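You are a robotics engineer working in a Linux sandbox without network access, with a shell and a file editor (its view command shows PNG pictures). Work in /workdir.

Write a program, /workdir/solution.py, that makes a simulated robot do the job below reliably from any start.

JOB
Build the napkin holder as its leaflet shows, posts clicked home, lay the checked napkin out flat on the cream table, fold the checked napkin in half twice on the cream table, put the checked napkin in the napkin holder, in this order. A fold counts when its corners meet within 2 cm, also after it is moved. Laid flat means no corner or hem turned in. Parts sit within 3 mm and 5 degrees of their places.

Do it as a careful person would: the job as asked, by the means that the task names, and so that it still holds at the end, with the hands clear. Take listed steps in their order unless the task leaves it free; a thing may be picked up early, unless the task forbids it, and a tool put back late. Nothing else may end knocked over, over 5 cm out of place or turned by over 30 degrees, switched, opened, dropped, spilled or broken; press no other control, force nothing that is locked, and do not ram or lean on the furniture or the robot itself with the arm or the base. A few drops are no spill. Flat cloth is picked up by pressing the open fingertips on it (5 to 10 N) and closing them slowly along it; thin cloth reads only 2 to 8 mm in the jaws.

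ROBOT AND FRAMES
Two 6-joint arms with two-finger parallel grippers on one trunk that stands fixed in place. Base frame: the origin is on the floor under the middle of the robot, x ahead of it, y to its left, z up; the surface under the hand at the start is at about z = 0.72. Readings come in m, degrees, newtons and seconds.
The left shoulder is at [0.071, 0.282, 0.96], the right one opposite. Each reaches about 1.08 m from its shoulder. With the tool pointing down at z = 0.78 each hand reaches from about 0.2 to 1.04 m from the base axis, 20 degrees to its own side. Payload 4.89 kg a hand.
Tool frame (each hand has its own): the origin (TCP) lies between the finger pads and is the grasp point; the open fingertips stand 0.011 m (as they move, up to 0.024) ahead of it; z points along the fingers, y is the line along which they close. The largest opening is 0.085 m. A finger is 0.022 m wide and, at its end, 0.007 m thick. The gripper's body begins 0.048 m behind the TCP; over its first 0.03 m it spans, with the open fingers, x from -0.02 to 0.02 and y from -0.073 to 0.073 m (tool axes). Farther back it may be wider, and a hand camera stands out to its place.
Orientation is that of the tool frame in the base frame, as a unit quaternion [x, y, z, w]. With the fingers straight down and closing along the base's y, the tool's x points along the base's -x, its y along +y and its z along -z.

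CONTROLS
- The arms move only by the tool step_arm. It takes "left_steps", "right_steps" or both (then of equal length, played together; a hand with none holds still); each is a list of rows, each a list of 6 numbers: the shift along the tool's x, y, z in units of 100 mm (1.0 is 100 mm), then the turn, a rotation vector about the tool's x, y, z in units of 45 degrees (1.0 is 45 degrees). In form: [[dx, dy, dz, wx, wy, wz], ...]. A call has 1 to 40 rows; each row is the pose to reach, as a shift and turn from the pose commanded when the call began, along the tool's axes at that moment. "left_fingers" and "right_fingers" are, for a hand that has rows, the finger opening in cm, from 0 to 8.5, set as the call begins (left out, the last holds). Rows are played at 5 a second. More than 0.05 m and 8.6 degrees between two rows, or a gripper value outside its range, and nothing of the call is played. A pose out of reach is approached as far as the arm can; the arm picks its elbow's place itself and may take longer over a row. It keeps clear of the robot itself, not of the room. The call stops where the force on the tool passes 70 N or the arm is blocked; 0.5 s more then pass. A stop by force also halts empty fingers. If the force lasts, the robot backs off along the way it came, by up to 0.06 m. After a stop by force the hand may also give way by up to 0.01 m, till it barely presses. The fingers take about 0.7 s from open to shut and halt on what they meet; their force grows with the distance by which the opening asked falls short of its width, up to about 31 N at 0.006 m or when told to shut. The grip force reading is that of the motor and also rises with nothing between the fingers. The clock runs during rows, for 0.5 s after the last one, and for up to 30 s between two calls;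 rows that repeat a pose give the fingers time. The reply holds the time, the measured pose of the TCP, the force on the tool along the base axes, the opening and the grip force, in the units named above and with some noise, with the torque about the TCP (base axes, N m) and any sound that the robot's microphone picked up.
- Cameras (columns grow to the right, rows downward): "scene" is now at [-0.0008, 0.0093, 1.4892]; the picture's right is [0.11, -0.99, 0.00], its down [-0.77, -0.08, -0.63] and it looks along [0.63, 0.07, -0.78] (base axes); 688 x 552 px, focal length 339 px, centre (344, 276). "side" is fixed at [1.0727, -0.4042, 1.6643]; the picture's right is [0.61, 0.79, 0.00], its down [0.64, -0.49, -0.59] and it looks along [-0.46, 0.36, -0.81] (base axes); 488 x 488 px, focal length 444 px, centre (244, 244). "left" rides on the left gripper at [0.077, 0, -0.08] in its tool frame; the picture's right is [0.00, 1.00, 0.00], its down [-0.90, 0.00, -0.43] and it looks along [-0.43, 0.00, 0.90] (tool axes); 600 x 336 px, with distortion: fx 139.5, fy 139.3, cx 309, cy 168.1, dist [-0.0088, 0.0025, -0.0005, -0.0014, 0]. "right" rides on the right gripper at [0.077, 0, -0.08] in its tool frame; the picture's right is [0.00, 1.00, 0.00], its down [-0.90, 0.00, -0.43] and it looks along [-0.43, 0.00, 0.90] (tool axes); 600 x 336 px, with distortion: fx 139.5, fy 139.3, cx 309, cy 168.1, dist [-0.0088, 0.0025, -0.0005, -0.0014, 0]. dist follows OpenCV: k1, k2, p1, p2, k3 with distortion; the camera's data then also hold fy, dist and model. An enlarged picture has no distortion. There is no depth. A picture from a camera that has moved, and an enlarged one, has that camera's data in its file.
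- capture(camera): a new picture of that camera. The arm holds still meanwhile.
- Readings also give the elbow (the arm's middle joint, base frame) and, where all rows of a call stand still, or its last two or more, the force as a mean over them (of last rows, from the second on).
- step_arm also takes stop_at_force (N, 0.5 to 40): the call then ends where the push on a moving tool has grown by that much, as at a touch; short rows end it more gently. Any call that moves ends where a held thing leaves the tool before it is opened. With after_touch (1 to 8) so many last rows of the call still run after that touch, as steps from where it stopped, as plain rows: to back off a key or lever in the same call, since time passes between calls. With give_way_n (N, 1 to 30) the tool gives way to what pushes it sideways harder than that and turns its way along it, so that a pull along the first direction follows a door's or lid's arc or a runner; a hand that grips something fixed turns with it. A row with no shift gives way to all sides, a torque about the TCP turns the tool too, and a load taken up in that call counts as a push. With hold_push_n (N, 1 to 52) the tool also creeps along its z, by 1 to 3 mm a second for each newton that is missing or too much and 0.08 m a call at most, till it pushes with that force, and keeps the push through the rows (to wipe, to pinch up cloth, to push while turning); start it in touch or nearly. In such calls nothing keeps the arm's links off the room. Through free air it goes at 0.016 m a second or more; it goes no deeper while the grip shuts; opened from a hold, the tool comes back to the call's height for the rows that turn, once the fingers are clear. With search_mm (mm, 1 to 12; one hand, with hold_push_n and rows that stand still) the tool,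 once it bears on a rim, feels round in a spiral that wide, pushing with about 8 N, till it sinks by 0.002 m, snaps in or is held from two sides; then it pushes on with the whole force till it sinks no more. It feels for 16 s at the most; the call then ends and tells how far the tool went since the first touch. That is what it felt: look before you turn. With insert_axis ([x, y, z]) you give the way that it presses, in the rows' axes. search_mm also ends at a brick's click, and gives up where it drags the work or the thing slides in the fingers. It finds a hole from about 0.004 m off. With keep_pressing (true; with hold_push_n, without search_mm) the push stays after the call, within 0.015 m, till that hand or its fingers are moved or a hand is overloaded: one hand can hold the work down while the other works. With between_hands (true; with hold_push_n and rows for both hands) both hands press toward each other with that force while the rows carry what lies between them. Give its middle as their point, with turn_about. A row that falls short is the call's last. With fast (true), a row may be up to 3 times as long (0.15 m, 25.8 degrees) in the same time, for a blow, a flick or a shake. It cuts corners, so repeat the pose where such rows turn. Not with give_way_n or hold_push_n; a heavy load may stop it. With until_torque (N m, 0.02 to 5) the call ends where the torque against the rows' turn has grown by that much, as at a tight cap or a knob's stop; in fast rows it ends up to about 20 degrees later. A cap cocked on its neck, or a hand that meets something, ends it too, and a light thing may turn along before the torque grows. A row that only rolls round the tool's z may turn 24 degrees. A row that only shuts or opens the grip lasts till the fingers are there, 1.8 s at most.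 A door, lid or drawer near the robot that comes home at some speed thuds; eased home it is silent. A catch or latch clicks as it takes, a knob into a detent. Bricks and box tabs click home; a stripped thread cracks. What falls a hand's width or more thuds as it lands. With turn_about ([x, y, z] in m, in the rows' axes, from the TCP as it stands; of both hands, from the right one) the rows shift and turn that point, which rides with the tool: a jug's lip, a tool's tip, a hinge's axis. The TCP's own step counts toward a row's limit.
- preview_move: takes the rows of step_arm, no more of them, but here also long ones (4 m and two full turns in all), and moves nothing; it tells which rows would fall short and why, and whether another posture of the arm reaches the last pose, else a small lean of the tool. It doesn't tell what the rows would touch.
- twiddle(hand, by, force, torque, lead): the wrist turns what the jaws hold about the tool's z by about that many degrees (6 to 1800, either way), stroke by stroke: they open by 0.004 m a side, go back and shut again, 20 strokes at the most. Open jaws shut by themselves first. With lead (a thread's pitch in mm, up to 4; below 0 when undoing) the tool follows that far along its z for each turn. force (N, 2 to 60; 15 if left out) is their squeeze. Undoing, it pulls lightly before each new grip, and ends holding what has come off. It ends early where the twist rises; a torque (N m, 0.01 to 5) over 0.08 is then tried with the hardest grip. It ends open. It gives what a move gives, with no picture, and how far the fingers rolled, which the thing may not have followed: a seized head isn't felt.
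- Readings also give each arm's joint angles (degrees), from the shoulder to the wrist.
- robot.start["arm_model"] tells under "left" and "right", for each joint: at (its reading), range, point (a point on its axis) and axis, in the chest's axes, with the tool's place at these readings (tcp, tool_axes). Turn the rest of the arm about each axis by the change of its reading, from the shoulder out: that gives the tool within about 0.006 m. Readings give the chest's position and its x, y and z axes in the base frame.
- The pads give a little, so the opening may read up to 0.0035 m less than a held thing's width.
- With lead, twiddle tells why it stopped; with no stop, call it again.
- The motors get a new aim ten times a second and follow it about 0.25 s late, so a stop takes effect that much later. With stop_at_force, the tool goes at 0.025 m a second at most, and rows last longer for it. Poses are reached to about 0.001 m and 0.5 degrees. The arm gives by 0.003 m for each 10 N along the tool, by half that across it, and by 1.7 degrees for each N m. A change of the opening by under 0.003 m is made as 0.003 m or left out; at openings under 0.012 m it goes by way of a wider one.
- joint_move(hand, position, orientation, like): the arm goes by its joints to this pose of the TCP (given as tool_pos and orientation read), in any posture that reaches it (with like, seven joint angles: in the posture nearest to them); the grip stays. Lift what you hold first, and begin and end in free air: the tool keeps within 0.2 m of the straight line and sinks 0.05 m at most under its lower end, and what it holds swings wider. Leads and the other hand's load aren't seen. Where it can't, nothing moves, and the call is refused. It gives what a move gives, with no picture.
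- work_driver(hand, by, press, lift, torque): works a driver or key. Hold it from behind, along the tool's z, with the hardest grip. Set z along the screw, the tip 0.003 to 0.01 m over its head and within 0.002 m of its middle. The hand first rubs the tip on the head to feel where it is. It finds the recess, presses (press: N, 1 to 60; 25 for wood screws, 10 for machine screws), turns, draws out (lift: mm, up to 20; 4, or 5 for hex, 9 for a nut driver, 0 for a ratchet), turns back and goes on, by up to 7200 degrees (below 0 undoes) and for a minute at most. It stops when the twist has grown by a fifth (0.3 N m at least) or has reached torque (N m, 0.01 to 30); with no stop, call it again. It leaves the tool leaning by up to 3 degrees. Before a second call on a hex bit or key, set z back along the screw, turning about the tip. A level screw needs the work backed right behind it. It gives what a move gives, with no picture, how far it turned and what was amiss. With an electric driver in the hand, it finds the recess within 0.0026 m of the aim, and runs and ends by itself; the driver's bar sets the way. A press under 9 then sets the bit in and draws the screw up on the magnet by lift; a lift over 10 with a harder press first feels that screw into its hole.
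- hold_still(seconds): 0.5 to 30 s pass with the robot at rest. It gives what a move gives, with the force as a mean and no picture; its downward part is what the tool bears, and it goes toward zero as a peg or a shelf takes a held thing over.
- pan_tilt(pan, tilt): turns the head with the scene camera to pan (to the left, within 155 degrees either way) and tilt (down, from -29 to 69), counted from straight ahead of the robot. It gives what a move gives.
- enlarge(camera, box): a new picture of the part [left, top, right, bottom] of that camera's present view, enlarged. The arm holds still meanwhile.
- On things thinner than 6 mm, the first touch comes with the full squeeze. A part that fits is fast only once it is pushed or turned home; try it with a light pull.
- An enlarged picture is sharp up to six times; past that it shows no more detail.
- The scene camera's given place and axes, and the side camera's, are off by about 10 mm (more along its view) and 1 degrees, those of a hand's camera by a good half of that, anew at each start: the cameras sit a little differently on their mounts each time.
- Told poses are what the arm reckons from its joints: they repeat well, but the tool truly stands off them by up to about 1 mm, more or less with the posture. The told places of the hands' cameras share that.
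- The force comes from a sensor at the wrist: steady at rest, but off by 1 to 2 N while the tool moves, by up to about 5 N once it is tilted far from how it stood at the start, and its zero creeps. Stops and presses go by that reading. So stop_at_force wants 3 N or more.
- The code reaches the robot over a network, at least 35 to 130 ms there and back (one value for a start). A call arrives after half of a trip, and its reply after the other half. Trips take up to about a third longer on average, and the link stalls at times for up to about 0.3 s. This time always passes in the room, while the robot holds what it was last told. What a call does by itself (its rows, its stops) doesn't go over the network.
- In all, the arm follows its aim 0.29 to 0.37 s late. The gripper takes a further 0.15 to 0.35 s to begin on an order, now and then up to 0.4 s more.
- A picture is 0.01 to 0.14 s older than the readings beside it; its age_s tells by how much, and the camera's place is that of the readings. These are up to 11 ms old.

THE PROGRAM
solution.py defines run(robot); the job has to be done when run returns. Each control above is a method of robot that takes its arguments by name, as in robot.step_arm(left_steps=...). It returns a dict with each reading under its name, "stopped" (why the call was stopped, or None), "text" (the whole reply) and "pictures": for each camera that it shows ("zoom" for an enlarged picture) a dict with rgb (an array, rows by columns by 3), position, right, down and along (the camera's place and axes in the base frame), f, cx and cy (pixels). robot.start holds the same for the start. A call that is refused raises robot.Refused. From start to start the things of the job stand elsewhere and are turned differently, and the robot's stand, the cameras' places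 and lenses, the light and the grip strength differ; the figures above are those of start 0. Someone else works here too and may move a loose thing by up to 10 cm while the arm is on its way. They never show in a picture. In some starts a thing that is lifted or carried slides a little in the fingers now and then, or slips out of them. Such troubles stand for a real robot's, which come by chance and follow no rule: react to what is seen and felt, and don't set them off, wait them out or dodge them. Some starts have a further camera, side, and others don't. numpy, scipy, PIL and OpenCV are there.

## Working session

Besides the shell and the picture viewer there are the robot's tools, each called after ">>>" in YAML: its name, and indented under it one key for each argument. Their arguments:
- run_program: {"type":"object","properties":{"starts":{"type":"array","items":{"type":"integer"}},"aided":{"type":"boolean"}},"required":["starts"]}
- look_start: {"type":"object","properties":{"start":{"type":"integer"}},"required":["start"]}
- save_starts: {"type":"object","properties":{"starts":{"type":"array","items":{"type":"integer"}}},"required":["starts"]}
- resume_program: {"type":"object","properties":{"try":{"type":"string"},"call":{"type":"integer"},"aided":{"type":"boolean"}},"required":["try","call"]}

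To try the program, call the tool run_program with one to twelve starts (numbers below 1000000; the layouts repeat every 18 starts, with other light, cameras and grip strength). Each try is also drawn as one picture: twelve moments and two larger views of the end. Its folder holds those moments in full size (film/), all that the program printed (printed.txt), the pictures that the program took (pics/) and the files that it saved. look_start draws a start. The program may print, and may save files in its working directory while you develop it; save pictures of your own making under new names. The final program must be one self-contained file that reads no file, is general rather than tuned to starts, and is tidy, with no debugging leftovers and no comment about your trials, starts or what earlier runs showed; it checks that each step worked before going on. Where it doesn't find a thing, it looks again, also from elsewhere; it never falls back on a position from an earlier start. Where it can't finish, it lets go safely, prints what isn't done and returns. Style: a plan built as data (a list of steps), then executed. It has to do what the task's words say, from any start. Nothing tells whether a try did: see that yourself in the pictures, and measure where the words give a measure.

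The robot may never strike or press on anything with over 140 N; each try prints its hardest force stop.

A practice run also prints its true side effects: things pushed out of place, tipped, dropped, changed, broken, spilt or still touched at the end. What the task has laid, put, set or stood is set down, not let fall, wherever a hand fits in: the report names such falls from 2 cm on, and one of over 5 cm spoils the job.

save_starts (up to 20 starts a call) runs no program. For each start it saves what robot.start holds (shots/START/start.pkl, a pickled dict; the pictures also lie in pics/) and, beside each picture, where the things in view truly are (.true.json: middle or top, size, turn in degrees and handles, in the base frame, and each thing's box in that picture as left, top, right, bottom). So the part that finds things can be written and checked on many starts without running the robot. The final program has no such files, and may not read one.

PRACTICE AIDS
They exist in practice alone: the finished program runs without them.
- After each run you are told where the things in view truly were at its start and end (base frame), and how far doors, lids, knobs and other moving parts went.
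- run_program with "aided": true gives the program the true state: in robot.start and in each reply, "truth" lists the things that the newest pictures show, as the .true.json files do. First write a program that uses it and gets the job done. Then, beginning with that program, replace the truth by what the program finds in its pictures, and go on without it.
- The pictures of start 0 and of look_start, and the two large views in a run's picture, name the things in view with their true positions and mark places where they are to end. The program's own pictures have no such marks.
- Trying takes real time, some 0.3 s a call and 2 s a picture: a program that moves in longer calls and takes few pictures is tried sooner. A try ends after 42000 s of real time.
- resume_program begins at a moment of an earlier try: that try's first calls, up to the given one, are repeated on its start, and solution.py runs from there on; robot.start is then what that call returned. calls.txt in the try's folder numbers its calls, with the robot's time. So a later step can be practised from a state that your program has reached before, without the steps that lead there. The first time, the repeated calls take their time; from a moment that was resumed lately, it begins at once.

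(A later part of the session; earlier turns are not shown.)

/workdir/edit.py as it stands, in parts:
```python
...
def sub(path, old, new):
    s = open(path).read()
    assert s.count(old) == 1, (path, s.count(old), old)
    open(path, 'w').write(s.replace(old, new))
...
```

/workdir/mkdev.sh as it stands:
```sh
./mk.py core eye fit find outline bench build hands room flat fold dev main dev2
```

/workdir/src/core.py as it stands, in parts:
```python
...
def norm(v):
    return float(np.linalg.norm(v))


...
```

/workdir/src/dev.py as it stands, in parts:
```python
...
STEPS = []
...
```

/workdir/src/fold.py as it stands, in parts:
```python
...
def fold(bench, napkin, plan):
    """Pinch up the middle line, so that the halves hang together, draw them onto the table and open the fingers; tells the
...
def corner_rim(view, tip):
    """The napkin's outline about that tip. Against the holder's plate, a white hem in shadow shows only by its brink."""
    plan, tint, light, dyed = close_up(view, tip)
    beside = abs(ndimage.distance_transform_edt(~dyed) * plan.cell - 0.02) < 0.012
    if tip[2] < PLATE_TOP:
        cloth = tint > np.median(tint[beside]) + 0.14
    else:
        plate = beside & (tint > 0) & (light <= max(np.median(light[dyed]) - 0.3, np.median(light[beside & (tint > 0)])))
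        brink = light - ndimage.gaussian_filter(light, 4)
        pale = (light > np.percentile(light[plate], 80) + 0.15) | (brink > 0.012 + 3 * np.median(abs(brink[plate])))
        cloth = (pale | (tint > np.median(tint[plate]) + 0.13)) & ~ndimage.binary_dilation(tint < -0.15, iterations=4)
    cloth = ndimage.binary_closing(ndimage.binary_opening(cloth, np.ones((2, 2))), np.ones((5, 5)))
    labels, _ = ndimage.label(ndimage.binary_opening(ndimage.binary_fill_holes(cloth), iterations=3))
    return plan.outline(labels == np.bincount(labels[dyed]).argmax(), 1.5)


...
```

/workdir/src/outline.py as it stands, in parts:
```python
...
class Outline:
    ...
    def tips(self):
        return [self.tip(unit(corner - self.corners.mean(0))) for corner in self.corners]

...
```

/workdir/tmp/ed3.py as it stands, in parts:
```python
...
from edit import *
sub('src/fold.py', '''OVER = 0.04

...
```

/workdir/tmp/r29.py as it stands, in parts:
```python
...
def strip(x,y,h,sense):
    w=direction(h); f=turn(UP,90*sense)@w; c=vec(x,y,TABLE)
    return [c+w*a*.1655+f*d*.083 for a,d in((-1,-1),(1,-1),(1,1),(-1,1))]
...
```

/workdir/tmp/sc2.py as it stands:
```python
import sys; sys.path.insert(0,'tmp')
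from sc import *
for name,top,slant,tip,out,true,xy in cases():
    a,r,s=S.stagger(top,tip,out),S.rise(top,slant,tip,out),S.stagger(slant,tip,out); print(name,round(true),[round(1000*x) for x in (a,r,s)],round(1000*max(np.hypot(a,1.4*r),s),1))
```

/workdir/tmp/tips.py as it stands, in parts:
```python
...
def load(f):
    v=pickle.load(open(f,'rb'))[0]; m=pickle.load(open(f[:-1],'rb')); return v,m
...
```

View /workdir/tmp/k.png

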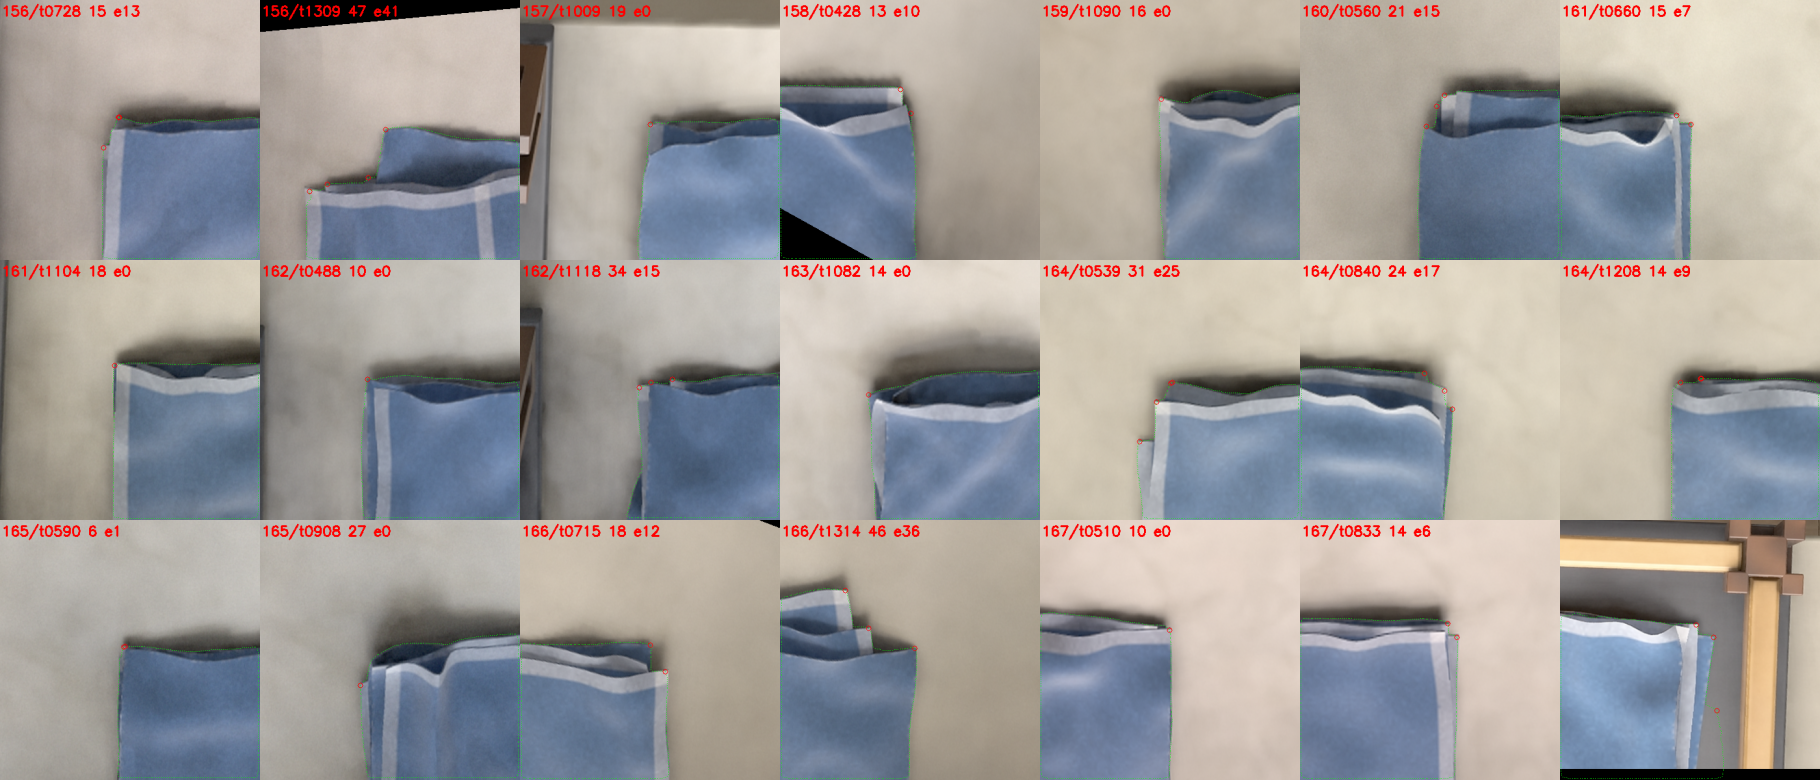

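```bash
cd /workdir; python3 - <<'EOF'
from edit import *
sub('src/fold.py','np.percentile(light[plate], 80) + 0.15','np.percentile(light[plate], 80) + 0.35')
sub('src/fold.py','''        plate = beside & (tint > 0) & (light <= max(np.median(light[dyed]) - 0.3, np.median(light[beside & (tint > 0)])))
        brink = light - ndimage.gaussian_filter(light, 4)
''','''        plate, brink = beside & (tint > 0), light - ndimage.gaussian_filter(light, 4)
''')
sub('src/fold.py','np.percentile(light[plate], 80) + 0.35','np.percentile(light[plate], 70) + 0.35')
EOF
./mkdev.sh; cat >> tmp/sc2.py <<'EOF'
ims=[cv2.resize(i[30:-30,30:-30],(230,230),interpolation=cv2.INTER_AREA) for i in S.STEPS[::2]]; cv2.imwrite('tmp/k.png',np.vstack([np.hstack(ims[i:i+8]) for i in range(0,len(ims),8)]))
EOF
python3 tmp/sc2.py | paste - - -; grep pan_tilt runs/007_start14/log.txt | head -3; cat src/room.py; sed -n 1,124p src/bench.py
```

```text
156/t0745 14 [12, 6, 0] 14.6	157/t1026 18 [0, 15, 0] 21.1	158/t0445 11 [11, 1, 11] 10.9
159/t1107 20 [15, 7, 0] 17.6	161/t0677 19 [10, -1, 20] 19.6	161/t1121 15 [1, 2, 0] 3.3
162/t0505 12 [9, 3, 0] 10.4	162/t1135 25 [26, 7, 26] 27.4	163/t1099 17 [0, 15, 13] 20.6
164/t0556 21 [22, 12, 0] 27.2	164/t0857 22 [14, 13, 0] 23.0	164/t1225 14 [14, 6, 0] 16.6
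165/t0607 5 [0, 2, 0] 2.8	165/t0925 19 [17, 17, 1] 29.5	166/t0732 20 [7, 7, 15] 14.7
167/t0527 12 [12, 5, 5] 13.7	167/t0850 16 [11, 9, 17] 17.5	144/106 12 [14, 5, 0] 15.7
144/108 13 [14, 5, 0] 15.5	146/120 15 [0, 9, 0] 12.8	146/122 16 [6, 8, 6] 12.7
148/102 27 [10, 12, 33] 33.1	148/104 25 [9, 10, 0] 16.6	149/93 21 [15, 1, 28] 28.2
149/114 22 [15, 8, 16] 18.5	150/87 46 [47, 8, 47] 48.2	151/99 9 [0, 4, 0] 5.9
152/81 19 [16, 2, 17] 17.1	153/87 12 [11, 4, 1] 12.8	153/106 17 [8, 9, 0] 14.6
153/108 19 [8, 7, 9] 12.7	155/90 11 [0, 4, 8] 8.2	
#1 t=1.3 real=1 pan_tilt {'pan': -5.559947263309534, 'tilt': 50} 


# ---------------------------------------------------------------- a place for the napkin

def bare_cells(view, plan):
    """Where the view shows smooth table or the napkin."""
    maps = colour_maps(view)
    grain = np.hypot(*np.gradient(cv2.GaussianBlur(view.logs[..., 1], (0, 0), 0.8)))
    napkin = ndimage.binary_opening(plan.draw(view, maps["napkin"]) > 0.5, iterations=2)
    glare = view.rgb.min(2) > 175
    smooth = plan.draw(view, np.maximum(maps["table"], glare) * ramp(grain, 0.05, 0.025)) > 0.5
    return ndimage.binary_opening(smooth | ndimage.binary_dilation(napkin, iterations=10), np.ones((13, 13)))


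def survey(bench):
    """Find how far the things behind the holder reach; tells how far the holder can slide to the right."""
    holder = bench.holder[:3, 3]
    plan = Plan(holder, 0.9, 0.005)
    places = plan.grid()
    free = on_holder(bench, places, 0.035)
    for y in (-0.35, 0, 0.4):
        view = look_down(bench, at_height(holder + LEFT * y, TABLE), 0.5)
        free |= bare_cells(view, plan)
        dbg(view, 'map')
    taken = ~ndimage.binary_closing(free, iterations=3) & (inside(bench.table, places) > 0.04)
    taken = places[ndimage.binary_opening(taken, np.ones((5, 5)))] - holder
    behind = taken[(taken[:, 0] > 0.12) & (taken[:, 0] < 0.26) & (np.abs(taken[:, 1]) < 0.45)] + holder
    if len(behind):
        bench.back, bench.back_end = max(bench.back, behind[:, 0].min()), behind[:, 1].max() + 0.02
    beside = taken[(np.abs(taken[:, 0]) < 0.1) & (taken[:, 1] < 0)]
    return min(0.45, -beside[:, 1].max(initial=-1) - SLAB.half[0] - 0.02)


def leeway(points, blocks):
    """How far the points on the table stay from the blocks."""
    return room_around(np.c_[points[:, :2], np.full(len(points), TABLE + 0.01), np.zeros(len(points))], blocks)


def clearance(bench, points, blocks):
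    """How far the points on the table stay from its edge and from the blocks."""
    return min(inside(bench.table, points).min(), leeway(points, blocks))


def rim_of(middle, along, length, width):
    """Points round a rectangle whose length lies along that way."""
    spots = np.array([(a, b) for a in (-0.5, 0, 0.5) for b in (-0.5, 0, 0.5)])
    return middle + spots @ (along * length, np.cross(UP, along) * width)


def strain(bench, spot):
    """How awkward it is for the arms to work on a napkin that is spread out about the spot."""
    total = (max(0, spot[0] + 0.24 - bench.table[:, 0].max()) / 0.03) ** 2
    for hand, side in SIDES.items():
        near, far = (norm(at_height(spot + vec(x, side * SIDE / 2, 0) - bench.rig.arms[hand].root, 0))
                     for x in (-SIDE / 2, SIDE / 2))
        total += (max(0, far - 0.8) / 0.1) ** 2 + (max(0, 0.45 - near) / 0.07) ** 2
    return total + (max(0, 0.57 - spot[0]) / 0.06) ** 2 + (max(0, abs(spot[1]) - 0.05) / 0.12) ** 2


def choose_spot(bench):
    """Choose a free spot for the napkin that both hands reach, and a berth for the holder to the right of it."""
    bench.heap = None
    check_holder(bench)
    run, holder, blocks = survey(bench), bench.holder[:3, 3], bench.fixtures()[1:]

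    def cost(spot):
        shift = max(0, holder[1] - spot[1] + 0.43)
        spare = clearance(bench, rim_of(spot, AHEAD, SIDE, SIDE + 0.08), blocks)
        if spare < 0.01 or shift > run + 0.07:
            return np.inf
        return strain(bench, spot) + shift + 20 * max(0, shift - run) + 40 * max(0, 0.035 - spare)

    bench.spot = min(Plan(holder, 0.6, 0.015).grid().reshape(-1, 3), key=cost)
    if cost(bench.spot) == np.inf:
        raise Trouble("there is no room on the table for the napkin")
    shift = np.clip(holder[1] - bench.spot[1] + 0.43, 0, run)
    bench.berth = holder - LEFT * shift - AHEAD * min(0.03, shift / 4)
    note('room', bench.spot, 'run', run, 'shift', shift, 'back', bench.back, bench.back_end, 'holder', holder)


def clear_spot(bench):
    check_holder(bench)
    shift = at_height(np.minimum(bench.berth - bench.holder[:3, 3], 0), 0)
    if shift[1] < -0.025:
        bench.seen = None
        pull_holder(bench, RIGHT_SLAT, shift)


# ---------------------------------------------------------------- the work place and the ways through it

def block(middle, half, axes=None):
    return pose(middle, axes), np.asarray(half, float)


def block_of(shape, frame):
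    return frame @ pose(shape.middle), shape.half


def room_around(balls, blocks):
    """The least distance between balls, rows of (middle, radius), and blocks."""
    frames, halves = np.array([b[0] for b in blocks]), np.array([b[1] for b in blocks])
    beyond = np.abs((balls[:, :3] - frames[:, None, :3, 3]) @ frames[:, :3, :3]) - halves[:, None]
    return float((np.linalg.norm(np.maximum(beyond, 0), axis=2) + np.minimum(beyond.max(2), 0) - balls[:, 3]).min())


@functools.cache
def hand_balls(opening):
    """Balls that fill the hand and its camera; the larger ones are oversized to keep them farther off."""
    tip, y = tip_reach(opening), opening / 2
    half = [(x, y + 0.0035, tip - z, 0.0035) for x in (-0.008, 0, 0.008) for z in (0.003, 0.011)]
    half += [(x, y + 0.007, tip - z, 0.007) for x in (-0.004, 0.004) for z in (0.021, 0.033)]
    half += [(0, y + 0.016, tip - 0.052, 0.016), (0, 0.045 + opening / 8, -0.064, 0.024), (0, 0.015, -0.068, 0.024)]
    middle = [(0, 0, -0.105, 0.048), (0, 0, -0.15, 0.052), (0, 0, -0.2, 0.055), (0.083, 0, -0.09, 0.027)]
    return np.array(half + [(x, -y, z, r) for x, y, z, r in half] + middle)


class Part:
    def __init__(self, shape, frame):
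        self.shape, self.frame = shape, frame

    @property
    def place(self):
        return self.frame[:3, 3]


class Load:
    """A part in a hand: `frame` is its frame in the tool's, `origin` where it was taken from."""

    def __init__(self, part, hand, grip, place):
        self.shape, self.origin, self.hand, self.grip = part.shape, part.frame, hand, grip
        self.frame = pose(place * (1, 0, 1), grip.frame[:3, :3].T)

    def tool(self, frame):
        """The tool pose that puts the part in that frame."""
        return frame @ np.linalg.inv(self.frame)


class Bench:
    """What is known of the table and the things on it; moves the hands past them."""

    def __init__(self, robot):
        self.rig = Rig(robot)
        self.eyes = {hand: Eye(self.rig, hand) for hand in HANDS}
        self.holder = self.table = self.heap = self.load = None
        self.back, self.back_end = 2.0, 2.0
        self.spot = self.berth = self.napkin = self.seen = self.trail = self.onward = None
        self.hems, self.pinches, self.rounds, self.missed = [], [], [], []
        self.turns, self.nearly, self.flipped = 0, 0, False
        self.fitted, self.loose, self.clicked = {}, [], set()

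    def things(self, skip=None):
        """The plate and the parts, as (shape, frame)."""
        if self.holder is None:
            return []
        return ([(PLATE, self.holder)] + [(shape, self.holder @ SEATS[seat]) for seat, shape in self.fitted.items()]
                + [(part.shape, part.frame) for part in self.loose if part is not skip])

    def fixtures(self):
        """The table, the robot's stand and trunk, and whatever stands behind the work and beside the table."""
        lean = turn((0, 1, 0), 30)
        blocks = [block((1, 0, TABLE - 1), (2, 2, 1)), block((-0.1, 0, 0.4), (0.28, 0.7, 0.4)), block((-0.2, 0, 0.5), (0.25, 0.06, 1)),
                  block(vec(self.back, self.back_end - 2, TABLE) + lean[:, 0], (1, 2, 0.33), lean)]
        if self.table is not None:
            (near, _, _), (far, left, _) = self.table.min(0), self.table.max(0)
            blocks += [block((near + 1, left + 1.12, TABLE), (1, 1, 0.2)), block((far + 1.01, 0, TABLE + 1.11), (1, 3, 1))]
        return blocks

    def blocks(self, skip=None):
        """All that the hands have to miss: the fixtures and the things."""
        blocks = self.fixtures()
        blocks += [block_of(SLAB if shape is PLATE else shape, frame) for shape, frame in self.things(skip)]
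        if self.holder is not None:
            blocks += [(self.holder @ pose(peg), vec(0.004, 0.004, 0.009)) for peg in PEGS]
        return blocks + ([] if self.heap is None else [self.heap])

    def carries(self, hand):
        return self.load is not None and self.load.hand == hand

    def room(self, hand, tool, opening, blocks, loaded=False):
        """The least distance of hand and wrist from the blocks; below 0 also where the arm can't take the pose."""
        arm = self.rig.arms[hand]
        if arm.margin(tool) < 4:
            return -1.0
        balls = hand_balls(round(opening, 3)).copy()
        if loaded and self.carries(hand):
            balls = np.r_[balls, np.insert(apply(self.load.frame, self.load.shape.hull), 3, 0.009, axis=1)]
        balls[:, :3] = apply(tool, balls[:, :3])
        other_arm = block(arm.root * (1, -1, 1) + (0.09, 0, 0.24), (0.13, 0.14, 0.35))
        return room_around(np.r_[balls, np.c_[arm.solve(tool)[1][2:], np.full(3, 0.075)]], blocks + [other_arm])

    def passable(self, hand, stops, blocks):
        for begin, end in zip(stops, stops[1:]):
            between, angle = self.rig.arms[hand].line(begin, end)
            count = 2 + int(max(norm(end[:3, 3] - begin[:3, 3]) / 0.025, angle / 8))
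            if min(self.room(hand, between(k / count), 0.06, blocks, True) for k in range(1, count)) < 0:
                return False
        return True

    def ways(self, hand, here, goal):
        """The stops between two poses, by ever higher ways; a part is carried low where it can be."""
        arm = self.rig.arms[hand]
        if self.carries(hand):
            yield [here, shifted(goal, UP * (here - goal)[2, 3])]
            yield [here, goal]
        for height in (0.83, 0.92, 1.05):
            first, last = (shifted(frame, UP * max(0, height - frame[2, 3])) for frame in (here, goal))
            yield [first, last]
            out = direction(heading((first + last)[:3, 3] - 2 * arm.root))
            yield [first, pose(at_height(arm.root + out * 0.5, height + 0.05), facing((arm.yaw(first) + arm.yaw(last)) / 2)), last]
```

View /workdir/tmp/k.png

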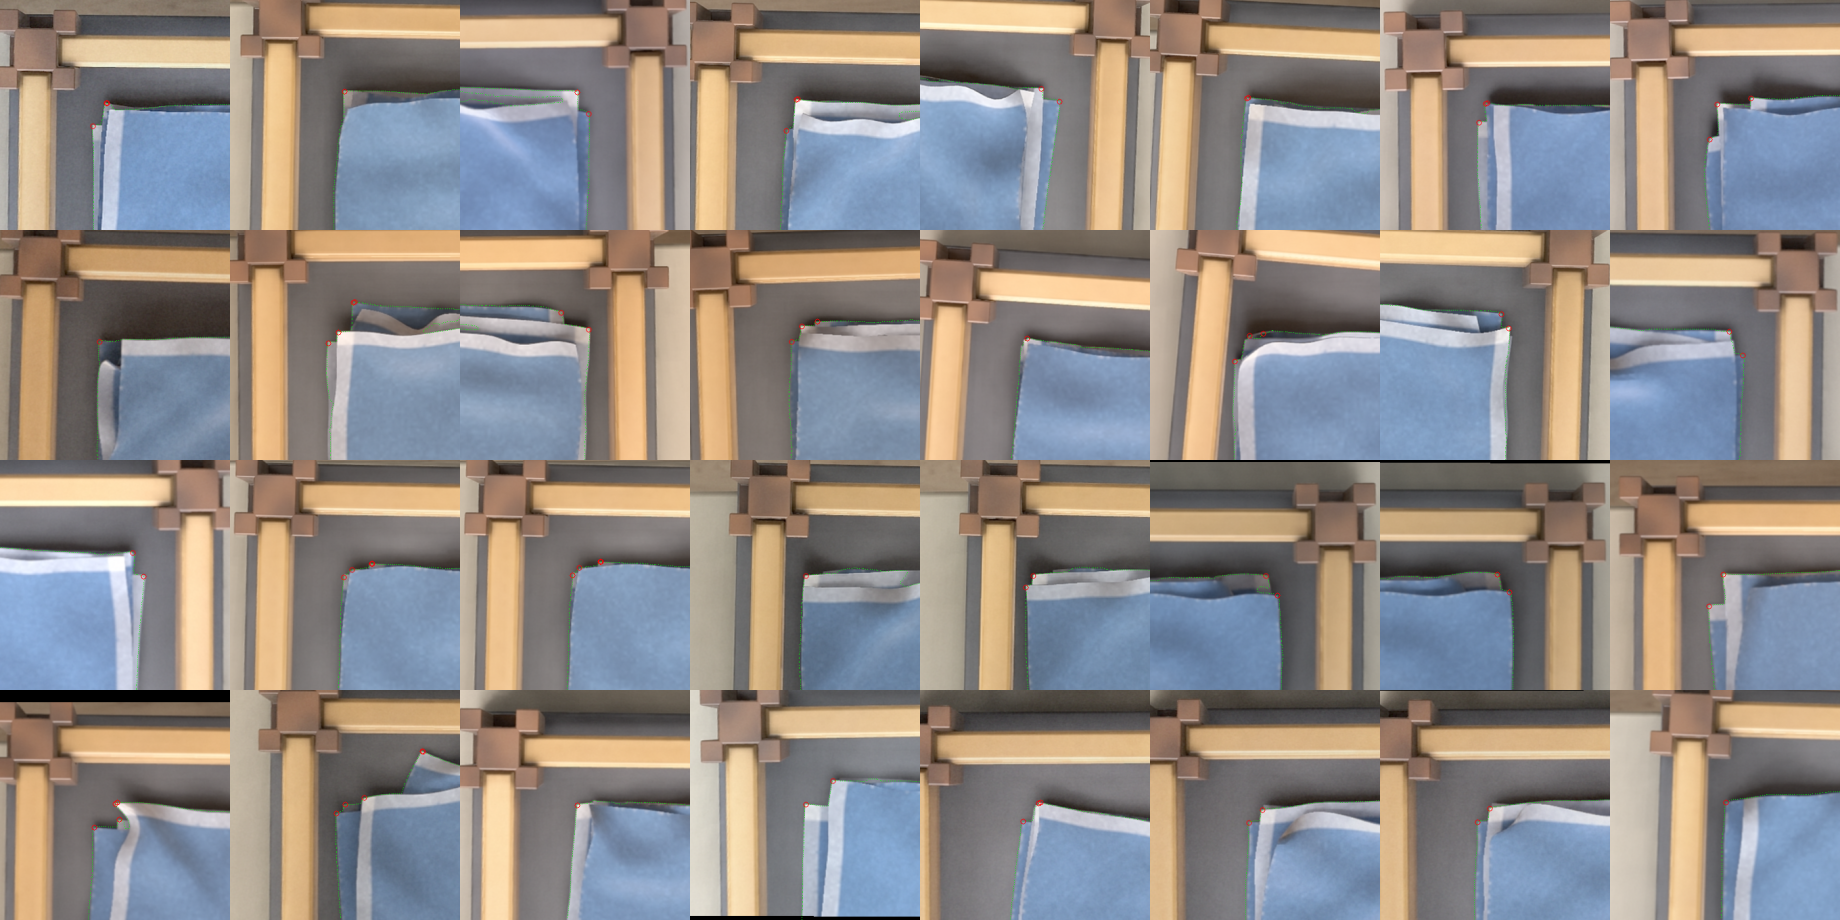

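```bash
cd /workdir; head -30 src/core.py; cat st.py; cat mock.py | head -120; cat > tmp/f3.py <<'EOF'
import sys,glob,pickle,re,numpy as np
for d in sorted(glob.glob(f'runs/091_start*')):
    step='';n=0;first=None;ops=[];last=None
    for l in list(open(d+'/log.txt'))+['   >> STEP end 0']:
        if l.startswith('#'): n=int(l.split()[0][1:]); continue
        l=l[6:].strip()
        if l.startswith('STEP'):
            if 'again' in step and ops:
                c=last; mid=c.mean(0); T=first; tips={h:t[:3,3]+t[:3,2]*.024 for h,t in T.items()}; hs=sorted(tips,key=lambda h:np.linalg.norm((tips[h]-mid)[:2])); v=(tips[hs[0]]-tips[hs[1]])*(1,1,0); v/=np.linalg.norm(v); u=np.cross((0,0,1),v); u*=-np.sign(u[0]); o=tips[hs[0]]*(1,1,0)+(0,0,.72)
                front=set(np.argsort(c@u)[:2]); order=[(front-inner).pop(),(front&inner).pop(),(inner-front).pop(),({0,1,2,3}-inner-front).pop()]; r=1000*(c[order]-o)@np.array([u,v,(0,0,1)]).T
                k=0 if hs[0]=='left' else 1
                print(d[-3:],hs[0][0],''.join(map(str,order)),'top-low du %3d %3d dv %3d %3d'%(r[0,0]-r[1,0],r[3,0]-r[2,0],r[0,1]-r[1,1],r[3,1]-r[2,1]),'lowv %2d topv %2d'%(r[1:3,1].mean(),r[[0,3],1].mean()),'lowu %3d topu %3d'%(r[1:3,0].mean(),r[[0,3],0].mean()),'len %d %d'%(r[2,0]-r[1,0],r[3,0]-r[0,0]),'z',r[:,2].round().astype(int),'tilt',[round(np.degrees(np.arccos(-T[h][2,2]))) for h in hs],' '.join(f'{o[k]}/{o[1-k]}' for o in ops))
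            step=l[5:].rsplit(' ',1)[0]; ops=[]; first=None
        if l.startswith('cloth'):
            try: last=np.array(pickle.load(open(f'{d}/d{int(l.split()[1]):03d}_state.pk','rb'))['truth']['own_corners'])
            except Exception as e: pass
        if l.startswith('plan') and step=='fold the napkin in half':
            a=np.radians(float(l.split()[5])); inner=set(np.argsort(last@(np.cos(a),np.sin(a),0))[2:])
        if l.startswith('pinch') and 'again' in step: ops.append([round(1e4*float(x)) for x in re.findall(r'\(([-\d.e]+),',l)])
        if l.startswith('TIP') and first is None and 'again' in step: first=pickle.load(open(f'{d}/t{n:04d}_{l.split()[1]}.pk','rb'))['tools']
EOF
python3 tmp/f3.py
```

```text
import collections
import copy
import functools
import itertools
import re

import cv2
import numpy as np
from scipy import ndimage
from scipy.spatial.transform import Rotation

HANDS = ("left", "right")
SIDES = {"left": 1, "right": -1}
TABLE = 0.72
AHEAD, LEFT, UP = np.eye(3)
DOWN = np.diag([-1.0, 1.0, -1.0])
TIP = 0.024


class Trouble(Exception):
    """A step did not work out."""


class Spoilt(Trouble):
    """The napkin has to be laid out anew."""


# ---------------------------------------------------------------- geometry

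def other(hand):
"recorded state -> bench"
import sys; sys.path.insert(0,'/workdir')
import ds,types,time,pickle,cv2,glob
from ds import *
G=load('core','eye','fit','find','outline','bench','build','hands','room','flat','fold'); G['variant']=lambda n,o:o[0]; G['note']=lambda *a:None; ds.g.update(G); globals().update(G)
S0=pickle.load(open('/workdir/shots/0/start.pkl','rb'))
def bench_of(s):
    if isinstance(s,str): s=pickle.load(open(s,'rb'))
    b=Bench(types.SimpleNamespace(start=S0))
    b.table,b.holder,b.spot,b.trail=s['table'],s['holder'],s['spot'],s['trail']; b.back,b.back_end=s['back']; b.fitted={k:(POST if k[0]=='post' else SLAT) for k in SEATS}
    b.hems=s.get('more',{}).get('hems',[])
    return b
def layouts():
    "one bench per layout"
    out={s%18:bench_of(sorted(glob.glob(f'/workdir/runs/062_start{s}/d*_state.pk'))[0]) for s in range(84,96)}
    for f in sorted(glob.glob('/workdir/runs/0[6-9]*_start*/'),reverse=True):
        k=int(f.split('start')[1].split('/')[0].split('_')[0])%18; p=sorted(glob.glob(f+'d*_state.pk'))
        if k not in out and p:
            try: out[k]=bench_of(p[0])
            except Exception: pass
    return dict(sorted(out.items()))
def synth(c,yaw,a=.331,b=.331):
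    plan=Plan(c,.45,.002,TABLE+.003); L=(plan.grid()-c)@turn(UP,yaw); m=(abs(L[...,0])<a/2+.002)&(abs(L[...,1])<b/2+.002)
    return Outline(plan,m,(m&((abs(wrap(L[...,0],.083))<.003)|(abs(wrap(L[...,1],.083))<.003))&(np.abs(L[...,:2]).max(-1)<.162)&(np.abs(L[...,:2]).min(-1)<.12)).astype(np.float32))
"""offline kinematic mock of the cloth stage, for all layouts"""
import sys,os,pickle,time,traceback
sys.path.insert(0,'/workdir'); import lib
os.chdir('/workdir/tmp/mock')
g=lib.load('core','eye','fit','find','outline','bench','build','hands','room','flat','fold','dev','main'); globals().update(g); g['DETAIL']=g['AGAIN']=False
BASES={0:(.67,.046),1:(.79,.045),2:(.84,.045),3:(.69,.045),4:(.59,-.355),5:(.74,-.005),6:(.64,-.105),7:(.44,-.105),8:(.69,-.055),9:(.49,.145),10:(.84,-.305),11:(.84,-.205),13:(.89,.045),14:(.59,-.455),15:(.84,-.055),16:(.54,-.005)}
class Robot:
    class Refused(Exception): pass
    def __init__(s,n):
        s.start=pickle.load(open(f'/workdir/shots/{n}/start.pkl','rb')); s.base=vec(*BASES[n],TABLE); s.holder=s.base.copy()
        s.T={h:pose(s.start[h+'_tool_pos'],Rotation.from_quat(s.start[h+'_orientation']).as_matrix()) for h in HANDS}; s.o={h:.085 for h in HANDS}; s.t=0
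        s.mount={h:np.linalg.inv(s.T[h])@camera_frame(s.start['pictures'][h]) for h in HANDS}
        s.cloth=(s.base+(0,.4,0),20,.17,.13,0); s.bad=[]; s.minapart=1
    def reply(s,**k):
        r=dict(t=s.t,text='',stopped=None,**k)
        for h in HANDS: r.update({h+'_tool_pos':s.T[h][:3,3].copy(),h+'_orientation':Rotation.from_matrix(s.T[h][:3,:3]).as_quat(),h+'_opening':s.o[h],h+'_ft_force':[0,0,0],h+'_gripper_force':0})
        return r
    def step_arm(s,**k):
        T0={h:s.T[h].copy() for h in HANDS}; n=max(len(k.get(h+'_steps',[])) for h in HANDS)
        for i in range(n):
            for h in HANDS:
                if h+'_steps' not in k: continue
                r=np.array(k[h+'_steps'][i]); T=T0[h]@pose(r[:3]/10,rotation(r[3:]*np.pi/4)); d,a=gap_between(s.T[h],T)
                if d>.05 or a>8.6: s.bad.append(('row',h,round(d,3),round(a,1)))
                s.T[h]=T; m=s.bench.rig.arms[h].margin(T)
                if m<2: s.bad.append((s.stage,h,T[:3,3].round(2).tolist(),round(m)))
                else:
                    b=hand_balls(round(s.o[h],3)).copy(); b[:,:3]=apply(T,b[:,:3]); rr=room_around(b,s.bench.blocks()[1:])
                    if rr<0.001: s.bad.append((s.stage,h,'room',T[:3,3].round(2).tolist(),round(rr,3)))
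            if all(s.bench.rig.arms[h].solve(s.T[h]) is not None for h in HANDS):
                a=apart(s.bench,s.T)
                if a<0.0: s.bad.append((s.stage,'apart',round(a,3)))
            if k.get('stop_at_force')==3 and 'left_steps' in k and norm((s.T['left']-s.T['right'])[:3,3])>(.39 if s.cloth[3]<.1 else .26): break
        for h in HANDS:
            if h+'_fingers' in k: s.o[h]=max(k[h+'_fingers']/100,.003 if s.stage in('fold','put_away','after release') else .002)
        s.t+=n/5+.6
        return s.reply()
    def enlarge(s,camera,box):
        C=s.T[camera]@s.mount[camera]; l,t,r,b=box; z=min(600/(r-l),332/(b-t)); f=139.5*z; cx=300-((l+r)/2-309)*z; cy=166-((t+b)/2-168)*z
        u,v=np.meshgrid(np.arange(600)+.5,np.arange(332)+.5); d=np.dstack([(u-cx)/f,(v-cy)/f,np.ones_like(u)])@C[:3,:3].T
        P=C[:3,3]+d*((TABLE-C[2,3])/np.minimum(d[...,2],-1e-3))[...,None]; Q=P-s.base
        im=np.zeros((332,600,3))+(90,60,30); im[(Q[...,0]>-.245)&(Q[...,0]<.435)&(Q[...,1]<.66)]=(220,200,170)
        im[(Q[...,0]>.15)&(Q[...,1]<.05)&(Q[...,1]>-.4)]=(160,160,165); im[(abs(Q[...,1]+.77)<.13)&(abs(Q[...,0])<.1)]=(200,60,50)
        im[np.abs(P-s.bench.holder[:3,3])[...,:2].max(-1)<.127]=(80,75,72)
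        c,yaw,a,b,cut=s.cloth; L=(P-c)@turn(UP,yaw); L[...,0]+=L[...,1]*.07*('K' in os.environ and a>.3 and b>.3); m=(abs(L[...,0])<a/2+.003)&(abs(L[...,1])<b/2+.003)&(L[...,0]+L[...,1]<(a+b)/2+.01-cut)
        im[m]=(70,110,170); im[m&((abs(wrap(L[...,0],.083))<.003)|(abs(wrap(L[...,1],.083))<.003))&(np.abs(L[...,:2]).max(-1)<.162)&(np.abs(L[...,:2]).min(-1)<.12)]=(205,200,215)
        return s.reply(pictures={'zoom':dict(rgb=im.astype(np.uint8),position=C[:3,3],right=C[:3,0],down=C[:3,1],along=C[:3,2],f=f,cx=cx,cy=cy)})
def test(n):
    r=Robot(n); b=r.bench=Bench(r); B=r.base; open('log.txt','w'); said=[]
    g['note']=lambda *a: said.append(' '.join(map(str,a))) if a[0] in('blunt','plan fetch','fold','plan','plan turn','turn','TROUBLE','sweep','crease','no low view','DEBUGFAIL') else None
    if 'D' not in os.environ: g['dbg']=g['dbg_cloth']=lambda *a:None
    b.holder=pose(B+UP*.012-AHEAD*(.09 if B[0]>.78 else 0)); b.fitted={s:(POST if s[0]=='post' else SLAT) for s in SEATS}; b.back=B[0]+.147
    b.table=np.array([B+vec(x,y,0) for x,y in((-.245,-1.2),(.32,-1.2),(.32,.66),(-.245,.66))]); b.napkin=r.cloth[0]
    for e in b.eyes.values(): e.white=np.log(vec(232,212,182))-np.log(vec(232,212,182)).mean()
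    g['check_holder']=g['track_holder']=lambda *a:True; g['rise']=g['stagger']=lambda *a:.005
    def pull(bench,seat,shift):
        bench.holder=shifted(bench.holder,shift)
        if r.next==1: st()
    g['pull_holder']=pull
    def wrapf(name,before,after):
        o=ORIG.setdefault(name,g[name])
        def w(*a):
            r.stage=name; before(*a); x=o(*a); after(*a); r.stage='after '+name; return x
        g[name]=w
    nop=lambda *a:None; r.k=0; r.next=None
    def sp(bench,nap,plan):
        sh=plan.grasp.shape; plan=plan.landing; w=heading(plan.way); r.k+=sh is SQUARE
        r.cloth=(plan.centre,w,.42,.07,0) if sh is CONE else (plan.centre+plan.way*.1,w-45,.328,.328,.33) if sh is TRIANGLE else (plan.centre,w+2,.328,.328,.1*(r.k==1) if 'F' not in os.environ else .05*(r.k<=3))
    def fo(bench,nap,plan,*a): r.next=plan and (plan.centre,heading(plan.way),.156,.331 if not bench.hems else .156,0)
    def st(*a): r.next=(at_height(b.holder[:3,3],TABLE),0,.16,.16,0)
    def rel(*a):
        if r.next: r.cloth,r.next=r.next,None
    def tn(bench,nap,place,angle):
        c,yaw,*rest=r.cloth; r.cloth=(place+turn(UP,angle)@at_height(c-nap.middle,0),yaw+angle,*rest)
    wrapf('turn_napkin',nop,tn); wrapf('spread_out',nop,sp); wrapf('fold',fo,nop); wrapf('put_away',st,nop); wrapf('release',nop,rel)
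    r.stage='start'; t=time.time()
    try:
        for h in HANDS: b.park(h)
        for step in PLAN[9:]: g[step.action.__name__](b,*step.arguments)
        if 'U' in os.environ: r.k=0; r.next=1; g['clear_spot'](b); r.cloth,r.next=r.next,None; g['lay_flat'](b); g['fold_once'](b); r.k=0; g['lay_flat'](b)
        res='ok'
    except Trouble as e: res=f'{step.name}: {e}'
    seen={}
    for x in r.bad: seen.setdefault(x[:3] if x[2]=='room' else x[:2],x)
    print(n,BASES[n],res,'spot',None if b.spot is None else b.spot[:2].round(2),'holder',b.holder[:2,3].round(2),'t',round(r.t),'cpu',round(time.time()-t),len(r.bad),list(seen.values())[:5],''.join('\n      '+x for x in said[-int(os.environ.get('N',6)):]),flush=True)
ORIG={}
for n in map(int,sys.argv[1:]) if sys.argv[1:] else BASES: test(n)
156 r 0321 top-low du   2   3 dv   1   0 lowv 16 topv 17 lowu  -2 topu   1 len 330 331 z [11  5  1  1] tilt [8, 0] 35/24
156 r 3210 top-low du  10   6 dv   3   1 lowv 10 topv 13 lowu  -4 topu   4 len 332 328 z [9 4 3 3] tilt [8, 0] 20/20 20/20 20/20 20/29 29/24
157 r 3012 top-low du   3   2 dv  -6  -3 lowv 19 topv 14 lowu  -3 topu   0 len 331 329 z [  2   1 -10   6] tilt [8, 1] 28/24
158 l 2103 top-low du  -3 -10 dv   0   7 lowv 13 topv 16 lowu   5 topu  -1 len 334 326 z [1 1 1 1] tilt [8, 0] 19/26 19/29 32/32
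159 r 2301 top-low du  -3  -6 dv   4   2 lowv 14 topv 17 lowu   5 topu   0 len 331 328 z [11  1  3  3] tilt [8, 0] 20/29 23/29
160 r 3012 top-low du  -1   2 dv   1  -3 lowv 14 topv 13 lowu   0 topu   0 len 331 334 z [5 1 1 1] tilt [8, 0] 20/20 96/20 92/20 100/24 96/20 32/20
160 r 0321 top-low du  -4 -14 dv   9  -4 lowv 12 topv 14 lowu   3 topu  -6 len 326 316 z [ 2  1 15  5] tilt [8, 0] 20/20 20/24 20/24 20/24 92/24 20/24 20/20 80/20 96/20 100/20
161 l 2103 top-low du -10  -7 dv  -7   8 lowv 15 topv 15 lowu   5 topu  -3 len 328 330 z [3 1 9 3] tilt [8, 0] 21/21 32/23
161 r 1230 top-low du   9   3 dv   0   7 lowv 14 topv 18 lowu  -3 topu   2 len 334 328 z [3 1 2 1] tilt [8, 0] 16/23 21/21 28/23
162 r 0123 top-low du  -9  -6 dv  -1   3 lowv 17 topv 18 lowu   5 topu  -2 len 331 334 z [2 1 1 5] tilt [8, 0] 19/22 33/22
162 r 1032 top-low du  10  12 dv   1  -6 lowv 12 topv 10 lowu -10 topu   0 len 332 333 z [10  2  2  1] tilt [8, 0] 19/15 19/19 19/19 22/19 19/22 30/19
163 r 2103 top-low du -22  -8 dv  16  10 lowv  7 topv 20 lowu  14 topu   0 len 314 327 z [1 1 7 6] tilt [8, 0] 20/20 20/20 20/20 20/20 20/20 20/24 20/20 28/24
164 r 1230 top-low du   4   4 dv   8  18 lowv  1 topv 15 lowu  -5 topu   0 len 330 330 z [4 1 1 0] tilt [8, 0] 20/20 20/17 20/20 20/20 32/20
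164 l 2103 top-low du   4  -2 dv   1  -2 lowv 19 topv 18 lowu   3 topu   4 len 332 324 z [14  7  2 15] tilt [8, 0] 20/29 29/23
164 r 2301 top-low du  -2  -7 dv  -2   9 lowv 16 topv 19 lowu   5 topu   0 len 334 329 z [14  1  2  1] tilt [8, 0] 20/20 29/20
165 r 3012 top-low du   4   1 dv   2  -2 lowv 17 topv 17 lowu  -2 topu   0 len 332 329 z [6 1 1 2] tilt [8, 0] 35/29
165 r 1230 top-low du   6   0 dv   1  -1 lowv 19 topv 19 lowu  -4 topu  -1 len 331 325 z [ 4  1  7 17] tilt [8, 1] 19/24 24/24
166 l 1230 top-low du   5   9 dv   1   3 lowv 14 topv 17 lowu  -4 topu   2 len 328 333 z [ 3  1  9 10] tilt [8, 0] 20/29 20/29 29/29
166 l 3012 top-low du  13   4 dv   0   6 lowv 14 topv 17 lowu  -7 topu   2 len 334 325 z [9 1 1 1] tilt [8, 0] 23/23
167 l 2103 top-low du   1   1 dv  -6   8 lowv 11 topv 11 lowu   1 topu   2 len 331 331 z [13  1  1  1] tilt [8, 0] 20/23 23/23
167 l 3210 top-low du   5   2 dv   2  -3 lowv 13 topv 12 lowu  -2 topu   1 len 337 333 z [7 1 1 3] tilt [8, 0] 20/20 26/23
```

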